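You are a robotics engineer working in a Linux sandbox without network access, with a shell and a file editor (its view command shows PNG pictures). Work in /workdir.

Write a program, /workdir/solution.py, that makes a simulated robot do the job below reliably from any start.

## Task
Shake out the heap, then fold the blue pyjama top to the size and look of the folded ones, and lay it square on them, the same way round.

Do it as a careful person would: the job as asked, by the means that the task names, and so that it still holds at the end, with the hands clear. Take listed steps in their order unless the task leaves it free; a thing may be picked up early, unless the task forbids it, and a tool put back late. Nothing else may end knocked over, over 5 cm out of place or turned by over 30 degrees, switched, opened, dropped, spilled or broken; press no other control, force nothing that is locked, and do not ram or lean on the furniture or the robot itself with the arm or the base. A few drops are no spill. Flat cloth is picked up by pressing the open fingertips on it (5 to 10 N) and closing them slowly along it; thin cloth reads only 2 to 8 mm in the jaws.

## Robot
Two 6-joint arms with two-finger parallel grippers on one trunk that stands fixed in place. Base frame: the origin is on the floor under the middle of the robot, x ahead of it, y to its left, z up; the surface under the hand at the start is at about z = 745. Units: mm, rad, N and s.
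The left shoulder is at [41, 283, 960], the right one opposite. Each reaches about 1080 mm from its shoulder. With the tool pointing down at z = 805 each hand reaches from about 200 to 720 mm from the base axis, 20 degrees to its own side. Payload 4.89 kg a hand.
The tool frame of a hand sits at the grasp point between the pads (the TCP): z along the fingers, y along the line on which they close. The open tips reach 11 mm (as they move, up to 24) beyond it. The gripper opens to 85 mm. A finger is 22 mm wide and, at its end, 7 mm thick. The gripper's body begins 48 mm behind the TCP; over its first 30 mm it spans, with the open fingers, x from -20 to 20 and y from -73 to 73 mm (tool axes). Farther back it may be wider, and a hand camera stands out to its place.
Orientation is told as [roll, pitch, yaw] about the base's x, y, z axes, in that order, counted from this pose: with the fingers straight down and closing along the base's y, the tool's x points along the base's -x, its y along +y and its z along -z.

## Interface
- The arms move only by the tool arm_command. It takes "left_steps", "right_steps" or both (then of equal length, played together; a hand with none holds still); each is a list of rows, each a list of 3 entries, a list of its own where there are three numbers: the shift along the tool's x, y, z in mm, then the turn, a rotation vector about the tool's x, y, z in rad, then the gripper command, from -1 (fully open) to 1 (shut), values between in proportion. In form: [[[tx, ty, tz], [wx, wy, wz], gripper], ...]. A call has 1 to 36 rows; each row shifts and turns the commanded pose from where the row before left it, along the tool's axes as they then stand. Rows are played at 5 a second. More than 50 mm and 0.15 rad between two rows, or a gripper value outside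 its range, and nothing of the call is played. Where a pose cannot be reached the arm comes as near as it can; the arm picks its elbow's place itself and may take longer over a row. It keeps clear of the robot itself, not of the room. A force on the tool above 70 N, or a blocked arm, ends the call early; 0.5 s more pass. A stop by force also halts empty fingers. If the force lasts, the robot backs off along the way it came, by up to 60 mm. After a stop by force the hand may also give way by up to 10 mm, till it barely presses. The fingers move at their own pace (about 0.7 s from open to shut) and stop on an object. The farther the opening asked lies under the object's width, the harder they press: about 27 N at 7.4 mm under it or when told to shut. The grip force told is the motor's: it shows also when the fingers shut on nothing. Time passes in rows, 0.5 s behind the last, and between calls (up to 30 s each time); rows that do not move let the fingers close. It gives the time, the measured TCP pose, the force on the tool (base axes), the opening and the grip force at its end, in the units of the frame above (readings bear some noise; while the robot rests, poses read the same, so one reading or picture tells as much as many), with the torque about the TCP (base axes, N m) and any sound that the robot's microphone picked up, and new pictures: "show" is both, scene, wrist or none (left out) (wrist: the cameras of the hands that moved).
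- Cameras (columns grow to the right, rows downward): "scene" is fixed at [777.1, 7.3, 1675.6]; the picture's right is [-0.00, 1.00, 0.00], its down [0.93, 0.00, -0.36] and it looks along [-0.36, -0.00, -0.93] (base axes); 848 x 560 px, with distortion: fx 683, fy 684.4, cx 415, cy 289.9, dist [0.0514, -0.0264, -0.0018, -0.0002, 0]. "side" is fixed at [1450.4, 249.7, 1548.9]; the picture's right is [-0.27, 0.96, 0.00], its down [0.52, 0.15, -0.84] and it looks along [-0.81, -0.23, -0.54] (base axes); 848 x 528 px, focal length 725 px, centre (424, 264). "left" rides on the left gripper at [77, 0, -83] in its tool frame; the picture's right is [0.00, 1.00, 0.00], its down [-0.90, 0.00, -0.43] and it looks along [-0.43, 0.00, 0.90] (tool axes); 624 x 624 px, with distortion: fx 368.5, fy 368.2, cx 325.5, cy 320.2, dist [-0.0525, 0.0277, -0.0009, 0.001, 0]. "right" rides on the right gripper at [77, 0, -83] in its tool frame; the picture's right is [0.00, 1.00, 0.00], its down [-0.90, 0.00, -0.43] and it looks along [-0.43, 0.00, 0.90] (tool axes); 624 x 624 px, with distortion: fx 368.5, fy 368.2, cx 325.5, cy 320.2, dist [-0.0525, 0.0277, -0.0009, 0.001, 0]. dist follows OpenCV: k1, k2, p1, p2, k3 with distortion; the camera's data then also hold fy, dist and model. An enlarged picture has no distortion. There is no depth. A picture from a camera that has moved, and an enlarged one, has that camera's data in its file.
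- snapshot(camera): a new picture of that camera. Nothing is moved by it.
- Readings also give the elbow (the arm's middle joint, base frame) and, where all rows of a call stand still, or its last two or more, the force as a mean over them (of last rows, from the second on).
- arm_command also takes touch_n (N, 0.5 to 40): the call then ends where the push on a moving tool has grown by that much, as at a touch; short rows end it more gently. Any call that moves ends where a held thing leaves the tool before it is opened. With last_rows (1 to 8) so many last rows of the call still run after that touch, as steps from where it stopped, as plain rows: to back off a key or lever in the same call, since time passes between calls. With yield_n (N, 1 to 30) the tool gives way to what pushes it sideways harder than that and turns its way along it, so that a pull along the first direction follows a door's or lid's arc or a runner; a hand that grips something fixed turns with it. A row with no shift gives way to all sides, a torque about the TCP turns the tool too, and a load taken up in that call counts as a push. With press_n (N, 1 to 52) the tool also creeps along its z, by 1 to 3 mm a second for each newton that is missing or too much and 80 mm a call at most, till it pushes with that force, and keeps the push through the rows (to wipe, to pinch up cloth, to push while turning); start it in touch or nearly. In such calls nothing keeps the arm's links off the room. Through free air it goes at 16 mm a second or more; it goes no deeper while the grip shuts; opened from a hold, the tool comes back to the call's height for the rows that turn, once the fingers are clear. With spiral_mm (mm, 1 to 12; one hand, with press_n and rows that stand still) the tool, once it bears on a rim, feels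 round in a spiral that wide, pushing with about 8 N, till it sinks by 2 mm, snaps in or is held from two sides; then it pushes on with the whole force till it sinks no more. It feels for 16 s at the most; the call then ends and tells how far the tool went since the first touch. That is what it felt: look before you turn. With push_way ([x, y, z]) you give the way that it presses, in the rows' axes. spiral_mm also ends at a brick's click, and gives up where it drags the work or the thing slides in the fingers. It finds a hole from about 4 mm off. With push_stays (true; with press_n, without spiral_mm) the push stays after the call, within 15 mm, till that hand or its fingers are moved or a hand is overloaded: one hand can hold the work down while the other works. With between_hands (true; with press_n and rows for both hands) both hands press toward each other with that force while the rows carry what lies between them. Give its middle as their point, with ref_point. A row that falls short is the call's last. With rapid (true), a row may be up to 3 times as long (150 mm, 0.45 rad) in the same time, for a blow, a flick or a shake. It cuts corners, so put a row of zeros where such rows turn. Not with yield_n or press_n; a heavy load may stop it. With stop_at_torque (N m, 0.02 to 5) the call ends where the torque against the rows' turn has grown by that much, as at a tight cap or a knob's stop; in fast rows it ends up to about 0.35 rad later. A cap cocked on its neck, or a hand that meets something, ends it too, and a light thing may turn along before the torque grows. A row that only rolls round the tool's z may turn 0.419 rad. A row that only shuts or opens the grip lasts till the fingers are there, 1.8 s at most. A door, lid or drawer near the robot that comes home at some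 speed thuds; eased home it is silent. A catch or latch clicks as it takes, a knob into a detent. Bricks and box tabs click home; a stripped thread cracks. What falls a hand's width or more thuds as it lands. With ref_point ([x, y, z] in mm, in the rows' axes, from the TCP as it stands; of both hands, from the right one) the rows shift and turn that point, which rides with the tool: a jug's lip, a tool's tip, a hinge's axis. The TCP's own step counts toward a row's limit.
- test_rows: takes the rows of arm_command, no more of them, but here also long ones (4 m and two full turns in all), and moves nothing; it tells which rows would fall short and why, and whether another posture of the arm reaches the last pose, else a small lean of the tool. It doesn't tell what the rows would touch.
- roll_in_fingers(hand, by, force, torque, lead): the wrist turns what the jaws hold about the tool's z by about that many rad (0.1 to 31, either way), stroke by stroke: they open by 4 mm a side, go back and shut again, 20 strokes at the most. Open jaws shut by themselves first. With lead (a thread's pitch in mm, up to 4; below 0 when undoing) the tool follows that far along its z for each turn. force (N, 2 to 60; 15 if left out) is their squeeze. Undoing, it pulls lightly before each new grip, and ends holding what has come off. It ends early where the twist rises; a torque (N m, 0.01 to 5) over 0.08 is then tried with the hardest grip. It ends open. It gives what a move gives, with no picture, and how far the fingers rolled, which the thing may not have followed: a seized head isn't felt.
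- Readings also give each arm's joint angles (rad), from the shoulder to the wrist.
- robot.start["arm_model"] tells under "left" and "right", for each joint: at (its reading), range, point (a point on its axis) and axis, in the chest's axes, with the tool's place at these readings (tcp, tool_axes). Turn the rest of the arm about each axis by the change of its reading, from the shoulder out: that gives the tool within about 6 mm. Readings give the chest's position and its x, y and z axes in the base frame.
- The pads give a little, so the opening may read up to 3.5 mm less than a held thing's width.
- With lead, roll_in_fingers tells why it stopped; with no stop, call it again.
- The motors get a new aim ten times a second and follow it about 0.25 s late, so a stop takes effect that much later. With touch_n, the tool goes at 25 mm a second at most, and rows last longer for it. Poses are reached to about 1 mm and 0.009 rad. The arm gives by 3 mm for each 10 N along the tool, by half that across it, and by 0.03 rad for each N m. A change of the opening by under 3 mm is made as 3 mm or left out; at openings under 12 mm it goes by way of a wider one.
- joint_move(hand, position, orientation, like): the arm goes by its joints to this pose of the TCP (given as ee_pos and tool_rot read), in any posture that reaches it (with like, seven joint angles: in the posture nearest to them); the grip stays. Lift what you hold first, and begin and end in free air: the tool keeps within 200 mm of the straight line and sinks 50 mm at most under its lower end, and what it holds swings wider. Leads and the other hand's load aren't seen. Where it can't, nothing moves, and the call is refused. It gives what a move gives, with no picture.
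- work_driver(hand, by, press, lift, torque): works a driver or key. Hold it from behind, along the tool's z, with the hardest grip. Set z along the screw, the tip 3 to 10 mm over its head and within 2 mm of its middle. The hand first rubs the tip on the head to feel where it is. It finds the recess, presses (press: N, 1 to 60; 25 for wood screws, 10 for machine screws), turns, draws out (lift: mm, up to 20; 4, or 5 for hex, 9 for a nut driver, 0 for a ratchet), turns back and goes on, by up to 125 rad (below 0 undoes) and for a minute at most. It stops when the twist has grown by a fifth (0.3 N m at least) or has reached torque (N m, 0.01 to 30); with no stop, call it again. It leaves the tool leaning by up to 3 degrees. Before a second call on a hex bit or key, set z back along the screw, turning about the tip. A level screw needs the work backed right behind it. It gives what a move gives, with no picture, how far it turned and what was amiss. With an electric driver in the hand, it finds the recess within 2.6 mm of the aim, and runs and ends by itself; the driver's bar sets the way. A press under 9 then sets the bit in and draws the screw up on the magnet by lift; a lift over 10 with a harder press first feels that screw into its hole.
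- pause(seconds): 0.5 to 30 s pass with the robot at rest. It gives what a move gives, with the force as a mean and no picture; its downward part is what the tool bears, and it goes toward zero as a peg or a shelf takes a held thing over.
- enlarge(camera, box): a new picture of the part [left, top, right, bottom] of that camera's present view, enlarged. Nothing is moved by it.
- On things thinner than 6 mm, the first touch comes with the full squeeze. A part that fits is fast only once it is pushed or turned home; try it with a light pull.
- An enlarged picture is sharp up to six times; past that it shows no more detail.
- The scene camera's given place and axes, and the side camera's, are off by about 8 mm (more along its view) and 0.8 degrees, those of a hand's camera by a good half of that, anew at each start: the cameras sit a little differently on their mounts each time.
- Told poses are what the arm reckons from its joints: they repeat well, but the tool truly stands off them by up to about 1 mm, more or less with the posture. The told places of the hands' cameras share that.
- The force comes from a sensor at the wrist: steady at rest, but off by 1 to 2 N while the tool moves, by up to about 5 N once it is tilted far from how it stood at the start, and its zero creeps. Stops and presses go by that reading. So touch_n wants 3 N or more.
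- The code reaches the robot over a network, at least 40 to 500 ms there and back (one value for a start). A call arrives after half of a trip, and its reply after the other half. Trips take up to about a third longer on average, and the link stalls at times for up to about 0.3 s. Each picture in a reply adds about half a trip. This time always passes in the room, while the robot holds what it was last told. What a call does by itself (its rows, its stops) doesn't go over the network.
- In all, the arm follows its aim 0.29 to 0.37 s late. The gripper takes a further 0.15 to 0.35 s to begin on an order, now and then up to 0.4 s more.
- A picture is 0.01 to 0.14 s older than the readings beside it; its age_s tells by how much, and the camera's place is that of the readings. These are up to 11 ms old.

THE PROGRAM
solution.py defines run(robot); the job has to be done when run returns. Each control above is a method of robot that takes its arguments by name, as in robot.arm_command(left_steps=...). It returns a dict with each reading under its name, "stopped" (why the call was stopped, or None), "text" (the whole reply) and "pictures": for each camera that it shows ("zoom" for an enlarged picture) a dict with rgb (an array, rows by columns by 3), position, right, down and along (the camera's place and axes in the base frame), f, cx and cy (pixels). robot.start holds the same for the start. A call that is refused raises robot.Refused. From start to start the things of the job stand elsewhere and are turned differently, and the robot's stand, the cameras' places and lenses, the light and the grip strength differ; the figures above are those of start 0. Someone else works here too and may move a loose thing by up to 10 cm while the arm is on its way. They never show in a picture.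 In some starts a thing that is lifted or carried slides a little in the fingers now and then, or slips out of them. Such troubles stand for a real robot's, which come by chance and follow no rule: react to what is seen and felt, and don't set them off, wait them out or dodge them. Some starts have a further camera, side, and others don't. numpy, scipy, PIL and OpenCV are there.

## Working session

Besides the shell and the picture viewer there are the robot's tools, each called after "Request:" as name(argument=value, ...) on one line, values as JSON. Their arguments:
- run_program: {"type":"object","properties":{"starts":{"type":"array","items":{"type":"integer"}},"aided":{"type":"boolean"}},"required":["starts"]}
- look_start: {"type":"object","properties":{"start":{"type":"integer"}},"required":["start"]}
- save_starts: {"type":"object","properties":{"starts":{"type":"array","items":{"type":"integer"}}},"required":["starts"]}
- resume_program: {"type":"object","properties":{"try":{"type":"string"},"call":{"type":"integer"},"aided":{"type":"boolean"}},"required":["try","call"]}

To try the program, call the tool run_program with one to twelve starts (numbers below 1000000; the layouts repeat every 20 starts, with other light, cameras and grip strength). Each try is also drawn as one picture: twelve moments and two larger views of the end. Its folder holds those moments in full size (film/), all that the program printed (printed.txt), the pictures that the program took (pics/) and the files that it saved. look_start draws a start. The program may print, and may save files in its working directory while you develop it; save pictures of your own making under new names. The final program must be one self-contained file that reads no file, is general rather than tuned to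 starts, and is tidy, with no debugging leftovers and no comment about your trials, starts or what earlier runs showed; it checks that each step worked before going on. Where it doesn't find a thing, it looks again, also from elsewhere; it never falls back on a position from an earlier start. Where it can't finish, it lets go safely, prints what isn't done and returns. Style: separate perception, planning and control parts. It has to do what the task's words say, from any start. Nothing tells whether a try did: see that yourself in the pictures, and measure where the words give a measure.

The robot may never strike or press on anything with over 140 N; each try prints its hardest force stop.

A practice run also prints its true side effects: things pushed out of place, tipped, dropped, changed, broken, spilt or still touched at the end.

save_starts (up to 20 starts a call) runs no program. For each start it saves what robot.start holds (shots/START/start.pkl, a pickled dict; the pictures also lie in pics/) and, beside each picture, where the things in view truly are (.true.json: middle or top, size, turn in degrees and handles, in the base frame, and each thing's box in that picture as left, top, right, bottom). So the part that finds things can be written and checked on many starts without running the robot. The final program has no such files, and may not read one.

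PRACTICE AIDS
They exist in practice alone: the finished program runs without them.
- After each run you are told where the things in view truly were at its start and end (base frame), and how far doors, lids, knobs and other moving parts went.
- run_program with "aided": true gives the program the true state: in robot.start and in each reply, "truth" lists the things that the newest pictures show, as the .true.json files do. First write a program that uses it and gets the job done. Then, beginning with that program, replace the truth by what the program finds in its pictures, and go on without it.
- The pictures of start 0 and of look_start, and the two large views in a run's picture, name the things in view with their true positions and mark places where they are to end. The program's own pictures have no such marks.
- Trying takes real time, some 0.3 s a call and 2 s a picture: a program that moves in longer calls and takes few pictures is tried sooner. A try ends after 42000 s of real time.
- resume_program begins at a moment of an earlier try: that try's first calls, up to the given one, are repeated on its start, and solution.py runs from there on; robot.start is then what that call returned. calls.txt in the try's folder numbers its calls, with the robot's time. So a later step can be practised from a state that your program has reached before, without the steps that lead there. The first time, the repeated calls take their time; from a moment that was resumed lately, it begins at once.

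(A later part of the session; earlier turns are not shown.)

```bash
cd /workdir; cat src/40_plan.py
```

```text
# ---------------------------------------------------------------------------
# Planning: how to take the garment
# ---------------------------------------------------------------------------

HOVER_Z = TABLE_Z + 60
PILE_GAP = 38.0             # kept between the pile and the middle of a pinch
PARKED = {hand: Aim(np.array([520.0, SIDE[hand] * 380.0, TABLE_Z + 400]), 0.0) for hand in HANDS}
CAMERA_MOUNT = np.array([77.0, 0.0, -83.0])


@dataclass
class Grasp:
    """A place to pinch, the best line to close along and how far that line may be turned."""
    point: np.ndarray
    closing: float
    play: float = 0.0
    height: float = TABLE_Z + 5


@dataclass
class Hold:
    """Cloth held by one hand, or by both as if at the ends of a bar."""
    centre: np.ndarray
    bar: float                  # azimuth from the right hand to the left one
    span: float
    yaws: dict                  # of the holding hands' tools, counted from the bar

    @classmethod
    def of(cls, aims, hands=HANDS):
        points = np.array([aims[hand].point[:2] for hand in HANDS if hand in hands])
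        across = points[0] - points[-1]
        bar = 90 + wrap(float(azimuth(across)) - 90) if len(points) == 2 else 90.0
        neutral = {hand: neutral_yaw(hand, aims[hand].point) for hand in hands}
        yaws = {hand: neutral[hand] + wrap(aims[hand].yaw - neutral[hand]) - bar for hand in hands}
        return cls(points.mean(0), bar, float(length(across)), yaws)

    def at(self, centre, z, bar=None, lean=(0.0, 0.0)):
        bar = self.bar if bar is None else bar
        aims = {}
        for hand, yaw in self.yaws.items():
            point = at_height(centre + SIDE[hand] * self.span / 2 * heading(bar), z)
            neutral = neutral_yaw(hand, point)
            aims[hand] = Aim(point, np.clip(bar + yaw, neutral - 148, neutral + 148), np.array(lean, float))
        return aims


def bar_of(grasps):
    """The azimuth from the right hand's grasp to the left hand's."""
    return 90 + wrap(azimuth(grasps["left"].point - grasps["right"].point) - 90) if len(grasps) == 2 else 90.0


def neutral_yaw(hand, point):
    """The tool's yaw at a place when the last joint is in the middle of its range."""
    offset = point[:2] - ARM_BASE[hand][:2]
    return float(azimuth(offset) + SIDE[hand] * np.degrees(np.arcsin(WRIST_OFFSET / max(length(offset), 200))))


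def pinch_strain(hand, xy, closing):
    """How far a pinch lies beyond what the hand does with ease."""
    offset = xy - ARM_BASE[hand][:2]
    strain = np.maximum(length(offset) - 880, 0) / (0.3 + np.sin(np.radians(azimuth(offset) - closing)) ** 2)
    return strain + (strain / 10) ** 2


def approach(grasps, yaws):
    """Waypoints that bring open fingertips above the cloth, and then down to it."""
    return [{hand: Aim(at_height(grasp.point, max(grasp.height + rise, floor)), yaws[hand], level_tips=True)
             for hand, grasp in grasps.items()} for rise, floor in ((100, TABLE_Z + 140), (30, HOVER_Z), (5, TABLE_Z))]


def grasp_yaws(grasps, turn, pile):
    """Ways to set the tools for these grasps that leave room for a turn afterwards, the easiest first."""
    choices = []
    for hand, grasp in grasps.items():
        found = []
        for offset in np.arange(-(grasp.play // 15), grasp.play // 15 + 1) * 15.0:
            for yaw in grasp.closing + offset + np.array([-90.0, 90.0]):
                leans = np.arange(-40, 41, 4.0)[:, None] * heading(yaw)
                rotation = tool_rotation(yaw, leans)
                posture = Posture(hand, at_height(grasp.point, grasp.height + 5) - TIP * rotation[..., 2], rotation)
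                cost = length(leans) + 0.06 * np.abs(posture.roll) + np.maximum(np.abs(posture.roll - turn) - 135, 0)
                cost = np.where(posture.workable(pile), cost, np.inf).min()
                if len(grasps) == 2:
                    across = grasps[OTHER[hand]].point - grasp.point
                    camera_inside = max(0.0, -np.cos(np.radians(yaw - azimuth(across))))
                    cost += np.clip(260 - length(across), 0, 140) / 8 * camera_inside
                if np.isfinite(cost):
                    found.append((cost + 18 * (offset / max(grasp.play, 15)) ** 2, yaw))
        choices.append(sorted(found)[:6])
    ranked = sorted(product(*choices), key=lambda choice: sum(cost for cost, _ in choice))
    return [{hand: yaw for hand, (_, yaw) in zip(grasps, choice)} for choice in ranked]


def clear_of(pile, grasps):
    return all(pile.distance(grasp.point) > PILE_GAP for grasp in grasps.values())


def corner_grasps(garment, pile, shunned):
    """Grasps that open the garment further, the most promising first: (grasps, whether they take the hem).

    Shunned is a list of places, each with the price of taking hold there.
    """
    def worth(hand, corner):
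        price = sum(price for place, price in shunned if length(place - corner.point) < 60)
        strain = min(pinch_strain(hand, corner.point, corner.outward + turn) for turn in (-45, 0, 45))
        return 300 * corner.sharpness + 0.3 * min(corner.stitched, 30) - price - 0.4 * strain

    options = []
    for left, right in permutations(garment.corners, 2):
        span, askew = length(left.point - right.point), abs(wrap(azimuth(left.point - right.point) - 90))
        if span > 110 and askew < 105:
            straightness, stitched = garment.edge_between(left, right)
            straight = np.clip((straightness - 0.82) / 0.1, 0, 1) * np.clip((span - 190) / 50, 0, 1)
            score = (0.5 * min(span, 330) + straight * (30 + 0.6 * min(stitched, span)) - 0.8 * max(askew - 55, 0)
                     + worth("left", left) + worth("right", right))
            options.append((score, {"left": left, "right": right}, straight > 0.5 and stitched > max(0.5 * span, 130)))
    options += [(worth(hand, corner) - 60, {hand: corner}, False) for hand in HANDS for corner in garment.corners]
    ranked = [({hand: Grasp(corner.point, corner.outward, 45) for hand, corner in corners.items()}, hem)
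              for _, corners, hem in sorted(options, key=lambda option: -option[0])]
    ranked += [({hand: Grasp(garment.centre, 0.0, 90)}, False) for hand in HANDS]
    return [(grasps, hem) for grasps, hem in ranked if clear_of(pile, grasps)]


def shoulder_grasps(frame, along, across, height=TABLE_Z + 5):
    """Grasps on both sides of the collar, each for the hand that it suits, the better way round first."""
    flank = 1 if heading(frame.axis + 90)[1] > 0 else -1
    ways = (flank, -flank) if abs(heading(frame.axis + 90)[1]) < 0.3 else (flank,)
    return [{hand: Grasp(frame.point(along, way * SIDE[hand] * across), frame.axis - 15 * way * SIDE[hand], 30, height)
             for hand in HANDS} for way in ways]


def viewpoints(target, radius, pile, least_slant=0):
    """Aims from which both hand cameras take in a circle on the table, the steepest view first."""
    distance = np.clip(radius / np.tan(np.radians(21)), 470, 700)
    for slant in np.radians(np.arange(least_slant, 45, 5)):
        aims = {}
        for hand in HANDS:
            camera = np.array([target[0] - distance * np.sin(slant), 0.7 * target[1] + SIDE[hand] * 125,
                               TABLE_Z + distance * np.cos(slant)])
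            sight = at_height(target, TABLE_Z) - camera
            lean = heading(azimuth(sight)) * np.degrees(np.arctan2(length(sight[:2]), -sight[2])) - [7.3, 0.0]
            aims[hand] = Aim(camera + tool_rotation(0.0, lean) @ (TIP * UP - CAMERA_MOUNT), 0.0, lean, rigid=True)
        if all(Posture(hand, *pose_of(aim)).workable(pile) for hand, aim in aims.items()):
            yield [aims]


# ---------------------------------------------------------------------------
# Planning: how to lay the garment
# ---------------------------------------------------------------------------

HEM_DROP, SHOULDER_DROP = 385.0, 355.0      # how far the top hangs below hands that hold it there
ABOVE_SHOULDERS = 53.0      # what the collar adds to the length of cloth that is held by the shoulders
FOLD_LOSS = 15.0            # cloth taken up by the rounding of a fold
CARRY_REACH = 1045.0
FAR_INSET = 20.0
# Back over a fold: how far ahead of its end and how high, as shares of the top layer's length, and the tools' lean.
BOTTOM_RETURN = ((0.68, 0.82, 0), (0.34, 0.55, 0), (0.10, 0.40, 0), (0.0, 0.28, 0), (0.0, 0.11, 0))
SIDE_RETURN = ((0.67, 0.72, 10), (0.32, 0.37, 30), (0.085, 0.17, 40), (0.0, 0.125, 40))


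def placements(bars):
    """A grid of places before the robot, each with every one of the bar directions."""
    x, y, bar = (grid.ravel() for grid in np.meshgrid(np.arange(520, 1061, 20.0), np.arange(-420, 421, 20.0), bars))
    return np.stack([x, y], -1), bar


def crowding(origin, way, outline, table, pile):
    """How far an outline, set at each origin and turned to its way, runs into the pile or off the table."""
    points = origin[:, None] + outline[:, :1] * heading(way)[:, None] + outline[:, 1:] * heading(way + 90)[:, None]
    return np.maximum(30 - pile.distance(points).min(1), 0) + np.maximum(15 + table.distance(points).max(1), 0)


def best_places(cost, origin, way, outline, table, pile, count=24):
    """Indices of cheap places that differ from each other, with a price on crowding the pile or the table's edge."""
    ranking = np.flatnonzero(np.isfinite(cost))
    for part in (outline[::11], outline):
        total = cost[ranking] + 6 * crowding(origin[ranking], way[ranking], part, table, pile)
        ranking = ranking[np.argsort(total)[:1500]]
    chosen = []
    for i in ranking:
        if len(chosen) < count and all(way[i] != way[j] or length(origin[i] - origin[j]) > 55 for j in chosen):
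            chosen.append(i)
    return chosen


def rectangle(near, far, width):
    along, across = np.linspace(near, far, 9), np.linspace(-width / 2, width / 2, 13)
    return np.array([(a, b) for a in along for b in across[[0, -1]]] + [(a, b) for a in along[[0, -1]] for b in across])


def free_travel(hold, origin, bar, way):
    """How far the bar can go from the origin along the way before a hand runs out of reach."""
    travel = np.inf
    for hand in hold.yaws:
        offset = origin + SIDE[hand] * hold.span / 2 * heading(bar) - ARM_BASE[hand][:2]
        ahead = (offset * heading(way)).sum(-1)
        spare = np.sqrt(np.maximum(ahead ** 2 + CARRY_REACH ** 2 - length(offset) ** 2, 0)) - ahead
        travel = np.minimum(travel, np.where(length(offset - 50 * heading(way)) < CARRY_REACH, spare, -1000))
    return travel


def hanging_place(table, pile):
    """A free place above the table that both hands reach with ease."""
    origin, way = placements([0.0])
    return origin[np.argmin(length(origin - [800, 0]) + 3 * crowding(origin, way, rectangle(-90, 90, 240), table, pile))]


def lifting_path(hold, place, rise):
    return [hold.at(hold.centre + 0.2 * (place - hold.centre), TABLE_Z + 130),
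            hold.at(place, TABLE_Z + rise, np.clip(hold.bar, 50, 130))]


def spreading_paths(hold, drop, low_span, table, pile):
    """Paths that lay hanging cloth out so that its low end can be pinched next, the best first."""
    origin, bar = placements(np.arange(25, 156, 10.0))
    origin, bar, way = np.tile(origin, (2, 1)), np.tile(bar, 2), np.r_[bar - 90, bar + 90]
    travel = np.minimum(free_travel(hold, origin, bar, way), drop)
    cost = 1.5 * (drop - travel) + 0.15 * np.abs(bar - hold.bar) + 2.0 * np.maximum(np.abs(bar - 90) - 55, 0)
    for hand in HANDS:
        cost += pinch_strain(hand, origin + 45 * heading(way) + SIDE[hand] * low_span / 2 * heading(bar), way)
    cost[travel < 0.6 * drop] = np.inf
    outline = np.r_[rectangle(0, 70, low_span + 50), rectangle(70, 170, SLEEVE_SPAN - 40),
                    rectangle(170, drop, max(hold.span + 30, BODY_WIDTH))]
    for i in best_places(cost, origin, way, outline, table, pile):
        profile = [(-60, drop + 30), (15, drop - 30), (travel[i], max(drop - travel[i], 26)), (travel[i], 24)]
        yield [hold.at(origin[i] + ahead * heading(way[i]), TABLE_Z + rise, bar[i]) for ahead, rise in profile]


def doubling_path(hold, end, bar, surface, drop, top_length, way_back):
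    """Lay hanging cloth down along the end frame's axis, then bring the hands back over it to that frame."""
    landing = 2 * top_length - drop + FOLD_LOSS
    profile = [(landing - 25, drop + 25, 0), (landing + 35, drop - 15, 0),
               (top_length + 15, drop - top_length + landing + 10, 0)]
    profile += [(ahead * top_length, rise * top_length, lean) for ahead, rise, lean in way_back]
    return [hold.at(end.point(ahead, 0.0), surface + rise, bar, lean * heading(end.axis)) for ahead, rise, lean in profile]


def pile_flank(pile):
    """The side of the garment, +1 for the wearer's left, by which it is carried to the pile."""
    return 1 if heading(pile.axis)[1] > 0 else -1


def bottom_fold_places(facing, folded_length, table, pile):
    """Where to lay the top front up with its bottom folded under, the best place first.

    Facing is +1 if the left hand has the wearer's left shoulder, and -1 if it has the other.
    Each frame's origin lies midway between the hands as they let go.
    """
    top_length, flank = folded_length - ABOVE_SHOULDERS, pile_flank(pile)
    hold = Hold(np.zeros(2), 90.0, SHOULDER_SPAN, dict.fromkeys(HANDS))
    origin, slant = placements(np.arange(20, 66, 5.0))
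    way = flank * (90 - facing * (90 - slant))
    bar = way + 90 * facing
    cost = 0.8 * np.abs(slant - 45) + 5 * np.maximum(top_length + 15 - free_travel(hold, origin, bar, way), 0)
    for hand in HANDS:
        along = top_length - 20 if SIDE[hand] == flank else 40
        cost += pinch_strain(hand, origin + along * heading(way) + flank * 90 * heading(way + 90), way + 90)
        cost += 0.1 * pinch_strain(hand, origin + SIDE[hand] * hold.span / 2 * heading(bar), way)
    outline = np.r_[rectangle(-ABOVE_SHOULDERS, top_length, BODY_WIDTH), rectangle(0, 150, SLEEVE_SPAN - 40)]
    hem = 2 * top_length - SHOULDER_DROP + FOLD_LOSS
    for i in best_places(cost, origin, way, outline, table, pile):
        yield HalfFold(Frame(origin[i], way[i]), -ABOVE_SHOULDERS, hem, top_length)


def bottom_fold_path(hold, top, facing, lifting_place):
    """Lift the top by its shoulders and let it double itself onto the table."""
    hold = replace(hold, span=hold.span + 3)
    bar = 90 + wrap(top.frame.axis + 90 * facing - 90)
    return (lifting_path(hold, lifting_place, SHOULDER_DROP + 40)
            + doubling_path(hold, top.frame, bar, TABLE_Z, SHOULDER_DROP, top.fold, BOTTOM_RETURN))


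def side_grasps(top, half_width, pile):
    """Two pinches through all layers, on the line that is to become one side of the folded top."""
    flank = pile_flank(pile)
    far = top.fold_at(flank * half_width) - FAR_INSET
    near = np.clip(top.hem + 30, top.collar + 62, far - 115)
    return {hand: Grasp(top.frame.point(far if SIDE[hand] == flank else near, flank * half_width), top.frame.axis + 90,
                        height=TABLE_Z + 12) for hand in HANDS}


def stacking_path(hold, top, half_width, pile):
    """Lift a half folded top by its side and let it double itself onto the pile."""
    hold, flank = replace(hold, span=hold.span + 2), pile_flank(pile)
    along = top.frame.local(hold.centre)[0] - (top.collar + top.fold) / 2
    end = Frame(pile.point(along, flank * (half_width - 4)), pile.axis - 90 * flank)
    bar = pile.axis + 90 - 90 * flank
    path = doubling_path(hold, end, bar, pile.top + 6, BODY_WIDTH / 2 + half_width - 10, 2 * half_width + 2, SIDE_RETURN)
    lifted = hold.centre - flank * 50 * heading(top.frame.axis + 90)
    before = Hold.of(path[0]).centre - 70 * heading(end.axis)
    return [hold.at(lifted, TABLE_Z + 130), hold.at(lifted, pile.top + 335), hold.at(before, pile.top + 335, bar)] + path
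```

```bash
cd /workdir; cat src/50_control.py src/60_eyes.py src/70_job.py
```

```text
# ---------------------------------------------------------------------------
# Control: the hands
# ---------------------------------------------------------------------------

FULL_OPENING, PINCH_OPENING, RELEASE_OPENING = 85.0, 38.0, 30.0
PINCH_FORCE = 7.0
HOLDING_WIDTH = 1.2         # the jaws read less than this when they are empty


class Hands:
    """Moves the arms and keeps the newest readings."""

    def __init__(self, robot):
        self.robot = robot
        self.reading = robot.start
        self.pile = None
        self.opening = dict.fromkeys(HANDS, PINCH_OPENING)

    def force(self, hand):
        return np.array(self.reading[hand + "_ft_force"], float)

    def pose(self, hand):
        rotation = Rotation.from_euler("xyz", self.reading[hand + "_tool_rot"]).as_matrix() @ FINGERS_DOWN
        return np.array(self.reading[hand + "_ee_pos"], float), rotation

    def aims(self):
        return {hand: aim_of(*self.pose(hand)) for hand in HANDS}

    def holding(self):
        return [hand for hand in HANDS if self.opening[hand] == 0 and self.reading[hand + "_grip_width"] > HOLDING_WIDTH]

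    def hold(self):
        return Hold.of(self.aims(), self.holding())

    def plan(self, waypoints, start=None):
        return plan_route(start or self.aims(), waypoints, self.pile)

    def first_route(self, paths, trouble):
        for path in paths:
            route = self.plan(path)
            if route:
                return route
        raise Setback(trouble)

    def row(self, hand, shift=(0, 0, 0), turn=(0, 0, 0), opening=None):
        opening = self.opening[hand] if opening is None else opening
        return [list(map(float, shift)), list(map(float, turn)), float(1 - 2 * opening / FULL_OPENING)]

    def rows(self, hand, poses):
        return [self.row(hand, axes.T @ (next_tcp - tcp), Rotation.from_matrix(axes.T @ next_axes).as_rotvec())
                for (tcp, axes), (next_tcp, next_axes) in zip([self.pose(hand)] + poses, poses)]

    def command(self, rows, **options):
        held = self.holding()
        try:
            self.reading = self.robot.arm_command(**{hand + "_steps": steps for hand, steps in rows.items()}, **options)
        except self.robot.Refused as refusal:
            self.reading = self.robot.pause(seconds=0.5)
            raise Setback("a move was refused: %s" % refusal) from refusal
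        if self.holding() != held and "press_n" not in options:
            raise Setback("the cloth slipped from the fingers")
        if self.reading["stopped"] and "touch_n" not in options:
            raise Setback("a move ended early: %s" % self.reading["stopped"])

    def play(self, poses, hands, **options):
        rows = {hand: self.rows(hand, [pair[hand] for pair in poses]) for hand in hands}
        if any(length(shift) > 50 or length(turn) > 0.15 for steps in rows.values() for shift, turn, _ in steps):
            options["rapid"] = True
        self.command(rows, **options)

    def follow(self, route, shift=ROW_SHIFT, rest=0):
        hands = [hand for hand in HANDS if route[-1][hand] is not route[0][hand]]
        poses = sample_route(route, shift)
        poses += poses[-1:] * rest
        for first in range(0, len(poses), 36):
            self.play(poses[first:first + 36], hands)
        for hand in hands:
            if length(self.pose(hand)[0] - poses[-1][hand][0]) > 15:
                raise Setback("the %s arm fell short of its goal" % hand)

    def move(self, waypoints, **options):
        self.follow(self.first_route([waypoints], "no clear way for the arms"), **options)

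    def travel(self, paths):
        """Take the empty hands along the first path that works, by way of the sides if need be."""
        paths = list(paths)
        detours = [[], [PARKED]] + [[{hand: PARKED[hand]} for hand in order] for order in permutations(HANDS)]
        self.follow(self.first_route((way + path for way in detours for path in paths), "no clear way for the arms"), rest=1)

    def feel(self, route, hands, force):
        """Follow a short route slowly, until a hand meets a force."""
        self.play(sample_route(route, 5.0)[:36], hands, touch_n=force)

    def pinch(self, route, hands):
        """Sink along the route, press the open fingertips on the cloth and close them slowly along it."""
        unloaded = {hand: self.force(hand)[2] for hand in hands}
        self.feel(route, hands, 4.0)
        down = np.mean([self.pose(hand)[1].T @ -UP for hand in hands], axis=0)
        press = {"press_n": PINCH_FORCE + float(np.clip(np.mean(list(unloaded.values())), -3, 3)),
                 "push_way": (down / length(down)).tolist()}
        for _ in range(5):
            self.command({hand: [self.row(hand)] * 3 for hand in hands}, **press)
            if all(self.force(hand)[2] - unloaded[hand] > 0.55 * PINCH_FORCE for hand in hands):
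                break
        self.opening.update(dict.fromkeys(hands, 0.0))
        self.command({hand: [self.row(hand, opening=PINCH_OPENING / 2), self.row(hand)] for hand in hands}, **press)

    def pull_taut(self, limit):
        """Draw the hands apart until the cloth between them is straight; returns the hold with a little slack."""
        hold = self.hold()
        route = self.plan([replace(hold, span=limit).at(hold.centre, self.aims()["left"].point[2])])
        if route and limit > hold.span + 5:
            self.feel(route, HANDS, 3.0)
        hold = self.hold()
        return replace(hold, span=hold.span - 14)

    def shake(self, hold, strokes):
        """Jerk the hanging cloth up and down."""
        hands = self.holding()
        z = self.aims()[hands[0]].point[2]
        route = self.first_route(([hold.at(hold.centre, z + rise)] for rise in (110, 70)), "no room to shake the cloth")
        high = {hand: pose_of(route[-1][hand]) for hand in hands}
        low = {hand: (tcp - (route[-1][hand].point[2] - z) * UP, axes) for hand, (tcp, axes) in high.items()}
        self.play([high, high, low, low] * strokes, hands)

    def let_go(self, hands=HANDS):
        """Open the fingers, draw them back off the cloth and lift them."""
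        self.opening.update(dict.fromkeys(hands, RELEASE_OPENING))
        self.command({hand: [self.row(hand)] for hand in hands})
        self.command({hand: [self.row(hand, (0, 0, -22))] * 2 + [self.row(hand, self.pose(hand)[1].T @ UP * 30)] * 2
                      for hand in hands})

    def reach_for(self, grasps, turn=0.0, onward=None):
        """A route down to the grasps that allows a turn and the onward path after it, or None."""
        aside = [{hand: PARKED[hand]} for hand in HANDS if hand not in grasps]
        for yaws in grasp_yaws(grasps, turn, self.pile)[:12]:
            *above, down = approach(grasps, yaws)
            route = self.plan(aside + above)
            descent = route and self.plan([down], route[-1])
            if descent and (onward is None or self.plan(onward(Hold.of(descent[-1], grasps)), descent[-1])):
                return route, descent
        return None

    def take(self, grasps, routes):
        """Pinch the cloth; returns the hands that came up empty."""
        self.opening.update(dict.fromkeys(grasps, PINCH_OPENING))
        self.follow(routes[0], rest=1)
        self.pinch(routes[1], list(grasps))
        return [hand for hand in grasps if hand not in self.holding()]


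# ---------------------------------------------------------------------------
# Control: the hand cameras
# ---------------------------------------------------------------------------

SURVEY_SPOTS = np.array([(540, 0), (860, 0), (700, -330), (700, 330), (420, 0)], float)
WIDE_VIEW = 260.0
STACK_Z = TABLE_Z + 40       # a first guess at the pile's height
FREE_RIM = 0.93


class Eyes:
    """Looks with the hand cameras, and keeps track of the table and the pile."""

    def __init__(self, hands):
        self.hands = hands
        self.table = None

    @property
    def pile(self):
        return self.hands.pile

    def view(self, target, radius, slant=0):
        self.hands.travel(viewpoints(target, radius, self.pile, slant))
        return [self.hands.robot.snapshot(camera=hand)["pictures"][hand] for hand in HANDS]

    def close_ups(self, pictures, points, z):
        points = np.concatenate([at_height(points, height) for height in (TABLE_Z, z + 30)])
        return [self.hands.robot.enlarge(camera=hand, box=box_round(picture, points))["pictures"]["zoom"]
                for hand, picture in zip(HANDS, pictures)]

    def view_pile(self, pile):
        return self.close_ups(self.view(pile.origin, 190), pile.corners(50), pile.top)

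    def survey(self):
        """Find the table and the pile on it; returns where the heap was seen."""
        pictures = self.view(SURVEY_SPOTS[0], WIDE_VIEW)
        for spot in SURVEY_SPOTS[1:]:
            pictures += self.view(spot, WIDE_VIEW)
            self.table = find_table(pictures)
            for moon in sight_moons(pictures, STACK_Z) if self.table else []:
                self.hands.pile = self.pile_under(moon)
                if self.pile:
                    sighting = sight_garment(pictures, self.table, self.pile)
                    return sighting[0].mean(0) if sighting else spot
        raise Setback("the folded tops are nowhere to be seen")

    def pile_under(self, moon):
        """The pile that bears this moon, with its height, or None."""
        slanted, steep = (self.view(moon, 190, slant) for slant in (22, -10))
        heights = [moon_height(pair, moon, STACK_Z) for pair in zip(slanted, steep)]
        if None in heights or abs(heights[0] - heights[1]) > 15:
            return None
        found = measure_pile(steep, moon, float(np.mean(heights)))
        return found[0] if found and found[1] > 0.6 else None

    def check_pile(self):
        """Measure the pile anew; while other cloth covers it, it stays as it was seen last."""
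        known = self.pile
        found = measure_pile(self.view_pile(known), known.origin, known.top)
        if not found or found[1] < FREE_RIM:
            for moon in sight_moons(self.view(known.origin, WIDE_VIEW), known.top):
                if length(moon - known.origin) < 170:
                    again = measure_pile(self.view(moon, 210), moon, known.top)
                    found = again if again and (not found or again[1] > found[1]) else found
        if found:
            pile, free = found
            if free >= FREE_RIM or max(abs(pile.length - known.length), abs(pile.width - known.width)) < 10:
                self.hands.pile = pile

    def find_garment(self, place, radius, z=CLOTH_Z):
        """The loose top, looked for at a place and then all over the table; None if it isn't there."""
        for spot in [place, *SURVEY_SPOTS]:
            pictures = self.view(spot, radius)
            sighting = sight_garment(pictures, self.table, self.pile)
            for _ in range(2):
                if sighting and not sighting[1]:
                    pictures = self.view((sighting[0].min(0) + sighting[0].max(0)) / 2, WIDE_VIEW + 20)
                    sighting = sight_garment(pictures, self.table, self.pile)
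            if sighting:
                points = sighting[0]
                return Garment(self.close_ups(pictures, points, z), (points.min(0) + points.max(0)) / 2, z, self.pile)
            radius = WIDE_VIEW
        return None

    def see_stack(self):
        """What lies on the pile, seen together with it."""
        return Garment(self.view_pile(self.pile), self.pile.origin, self.pile.top + 28)


# ---------------------------------------------------------------------------
# The job
# ---------------------------------------------------------------------------

MOST_ROUNDS, MOST_STACKINGS, TIME_LIMIT = 18, 3, 750.0
OPEN_ENOUGH = 0.77


def stack_fault(stack, pile):
    """What is wrong with the folded top on the pile, or None."""
    front = stack.front()
    if front is None:
        return "its front doesn't lie smooth on top"
    frame, outline = front
    along, across = pile.local(frame.origin)
    if abs(across) > 18 or abs(along + pile.length / 2) > 22 or abs(wrap(frame.axis - pile.axis)) > 9:
        return "it doesn't lie square on the pile"
    if pile.distance(outline).max() > 24:
        return "it sticks out over the pile"
    return None


class Job:
    def __init__(self, robot):
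        self.hands = Hands(robot)
        self.eyes = Eyes(self.hands)
        self.place, self.radius = None, 180.0       # where the top is expected, and how far it may spread
        self.spreadings = self.stackings = 0
        self.most_open = self.length_trim = 0.0
        self.on_pile = False
        self.last_held, self.repeats, self.missed = [], 0, []
        self.undone = "the heap isn't shaken out, and the top is neither folded nor laid on the pile"

    def work(self):
        for _ in range(MOST_ROUNDS):
            try:
                self.advance()
            except Setback as trouble:
                print("Looking again, as", trouble)
                self.set_down()
            if self.undone is None or self.stackings == MOST_STACKINGS or self.hands.reading["time_s"] > TIME_LIMIT:
                return

    def advance(self):
        """Look at how things lie, and do the next step that this allows."""
        if self.hands.pile is None:
            self.place = self.eyes.survey()
        if self.on_pile:
            return self.take_off_pile()
        self.eyes.check_pile()
        garment = self.eyes.find_garment(self.place, self.radius)
        if garment is None:
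            self.on_pile = True
            raise Setback("the top doesn't lie loose on the table")
        self.place, self.most_open = garment.centre, max(self.most_open, garment.openness)
        shoulders = garment.shoulders() if self.spreadings else None
        for grasps in self.shoulder_options(shoulders):
            if self.most_open < OPEN_ENOUGH - 0.02 * max(self.spreadings - 3, 0):
                if self.take(grasps):
                    return self.spread(SHOULDER_DROP + 20, BODY_WIDTH - 30, None)
            elif self.fold_bottom(grasps, shoulders):
                return self.stack(self.check_fold(shoulders.face_up))
        shunned = [(place, 35.0 * (1 + self.repeats)) for place in self.last_held] + [(place, 90.0) for place in self.missed]
        for grasps, hem in corner_grasps(garment, self.hands.pile, shunned)[:30]:
            if self.take(grasps):
                return self.spread(HEM_DROP, SHOULDER_SPAN, 320.0) if hem else self.spread(None, BODY_WIDTH - 30, 460.0)
        raise Setback("the arms can't get at the cloth")

    def take(self, grasps, turn=None, onward=None):
        """Pinch the cloth; False if the arms can't get at these grasps or can't go on from there."""
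        routes = self.hands.reach_for(grasps, 90 - bar_of(grasps) if turn is None else turn, onward)
        if routes is None:
            return False
        empty = self.hands.take(grasps, routes)
        if empty:
            self.missed += [grasps[hand].point for hand in empty]
            raise Setback("a pinch came up empty")
        again = all(any(length(grasp.point - place) < 60 for place in self.last_held) for grasp in grasps.values())
        self.repeats = self.repeats + 1 if again else 0
        return True

    def shoulder_options(self, shoulders):
        for grasps in shoulder_grasps(shoulders.frame, 13.0, SHOULDER_SPAN / 2) if shoulders else []:
            misses = sum(length(grasp.point - place) < 15 for grasp in grasps.values() for place in self.missed)
            if clear_of(self.hands.pile, grasps) and misses < 2:
                yield grasps

    def take_off_pile(self):
        """Lift the top off the pile again, by its collar if that shows, and lay it out."""
        pile = self.hands.pile
        self.on_pile = False
        front = self.eyes.see_stack().front()
        options = shoulder_grasps(front[0], 32.0, 62.0, pile.top + 12) if front else []
        options += [{hand: Grasp(pile.origin, pile.axis, 90, pile.top + 12)} for hand in HANDS]
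        if not any(self.take(grasps) for grasps in options):
            raise Setback("the arms can't get at the cloth on the pile")
        self.undone = "the top is neither folded nor laid on the pile"
        self.spread(HEM_DROP, BODY_WIDTH - 30, None)

    def spread(self, drop, low_span, widest):
        """Lift what the hands hold, stretch it up to the widest span, shake it and lay it out flat."""
        hands, table, pile = self.hands, self.eyes.table, self.hands.pile
        hold = hands.hold()
        hands.move(lifting_path(hold, hanging_place(table, pile), (drop or 370) + 25))
        hold = hands.pull_taut(widest) if widest and len(hold.yaws) == 2 else hands.hold()
        hands.shake(hold, 1 if drop else 2)
        self.lay_out(hold, drop or np.clip(0.8 * FLAT_AREA / max(hold.span, 1), 320, 410), low_span)
        self.spreadings += 1

    def lay_out(self, hold, drop, low_span):
        paths = spreading_paths(hold, drop, low_span, self.eyes.table, self.hands.pile)
        route = self.hands.first_route(paths, "there is no room to lay the cloth out")
        self.hands.follow(route, shift=42)
        ends = [Hold.of(station, hold.yaws).centre for station in route if station[next(iter(hold.yaws))].point[2] > TABLE_Z + drop - 40]
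        self.release((ends[-1] + self.hands.hold().centre) / 2, WIDE_VIEW)

    def release(self, place, radius):
        holding, aims = self.hands.holding(), self.hands.aims()
        self.place, self.radius = place, radius
        self.last_held, self.missed = [aims[hand].point[:2] for hand in holding], []
        self.hands.let_go(holding)

    def folded_size(self):
        """The length that the top is to get, and how far from its middle the sides are folded."""
        return self.hands.pile.length + 10, self.hands.pile.width / 2 - 3

    def can_stack(self, top):
        """Whether the arms could go on from a half folded top, even if it came to lie a little off."""
        pile, half_width = self.hands.pile, self.folded_size()[1]
        for error in (-15.0, 15.0):
            off = replace(top, frame=Frame(top.frame.point(error, 0.0), top.frame.axis))
            grasps = side_grasps(off, half_width, pile)
            if not (clear_of(pile, grasps) and self.hands.reach_for(
                    grasps, wrap(pile.axis - top.frame.axis), lambda hold: stacking_path(hold, off, half_width, pile))):
                return False
        return True

    def fold_bottom(self, grasps, shoulders):
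        """Lift the top by its shoulders and lay it down with its bottom folded under; False if the arms can't."""
        hands, table, pile = self.hands, self.eyes.table, self.hands.pile
        facing = shoulders.facing(bar_of(grasps))
        lifting_place = (self.place + hanging_place(table, pile)) / 2
        places = bottom_fold_places(facing, self.folded_size()[0] + self.length_trim, table, pile)
        for top in islice(filter(self.can_stack, places), 4):
            path = partial(bottom_fold_path, top=top, facing=facing, lifting_place=lifting_place)
            if self.take(grasps, wrap(top.frame.axis + 90 * facing - 90) + 90 - bar_of(grasps), path):
                self.undone = "the top is neither folded nor laid on the pile"
                waypoints = path(hands.hold())
                hands.move(waypoints[:3], rest=2)
                hands.move(waypoints[3:], shift=32)
                self.release(top.frame.point(0.4 * top.fold, 0.0), 210.0)
                return True
        return False

    def check_fold(self, pinched_in_front):
        """The half folded top, if it is fit to go on with."""
        self.eyes.check_pile()
        garment = self.eyes.find_garment(self.place, self.radius, TABLE_Z + 16)
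        if garment is None:
            raise Setback("the top isn't where it was folded")
        self.place, top = garment.centre, measure_half_fold(garment, pinched_in_front)
        excess = top.fold - top.collar - self.folded_size()[0]
        if abs(excess) > 16:
            self.length_trim = np.clip(self.length_trim - 0.6 * excess, -15, 15)
            raise Setback("the folded length is off by %d mm" % excess)
        return top

    def stack(self, top):
        """Fold the sides under while laying the top on the pile."""
        hands, pile, half_width = self.hands, self.hands.pile, self.folded_size()[1]
        grasps = side_grasps(top, half_width, pile)
        path = partial(stacking_path, top=top, half_width=half_width, pile=pile)
        if not (clear_of(pile, grasps) and self.take(grasps, wrap(pile.axis - top.frame.axis), path)):
            raise Setback("the arms can't get at the folded top's side")
        waypoints = path(hands.hold())
        hands.move(waypoints[:3], shift=38, rest=2)
        hands.move(waypoints[3:], shift=30)
        self.on_pile, self.stackings = True, self.stackings + 1
        self.release(pile.origin, WIDE_VIEW)
        fault = stack_fault(self.eyes.see_stack(), pile)
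        self.undone = fault and "the folded top lies on the pile, but " + fault
        if fault:
            raise Setback(fault)

    def set_down(self):
        """Leave on the table whatever the hands still hold, and get them clear of it."""
        hands = self.hands
        try:
            holding = hands.holding()
            if any(hands.aims()[hand].point[2] > hands.pile.top + 60 for hand in holding):
                if len(holding) == 1:
                    hands.let_go([OTHER[holding[0]]])
                    hands.travel([[{OTHER[holding[0]]: PARKED[OTHER[holding[0]]]}]])
                self.lay_out(hands.hold(), 410.0, BODY_WIDTH - 30)
        except Setback as trouble:
            print("Letting go here, as", trouble)
        try:
            low = [hand for hand in HANDS if hands.opening[hand] == 0 or hands.aims()[hand].point[2] < HOVER_Z + 40]
            if low:
                hands.let_go(low)
        except Setback as trouble:
            print("The hands aren't clear, as", trouble)


def run(robot):
    job = Job(robot)
    job.work()
    print("Not done: %s." % job.undone if job.undone else "The top lies folded on the pile.")
```

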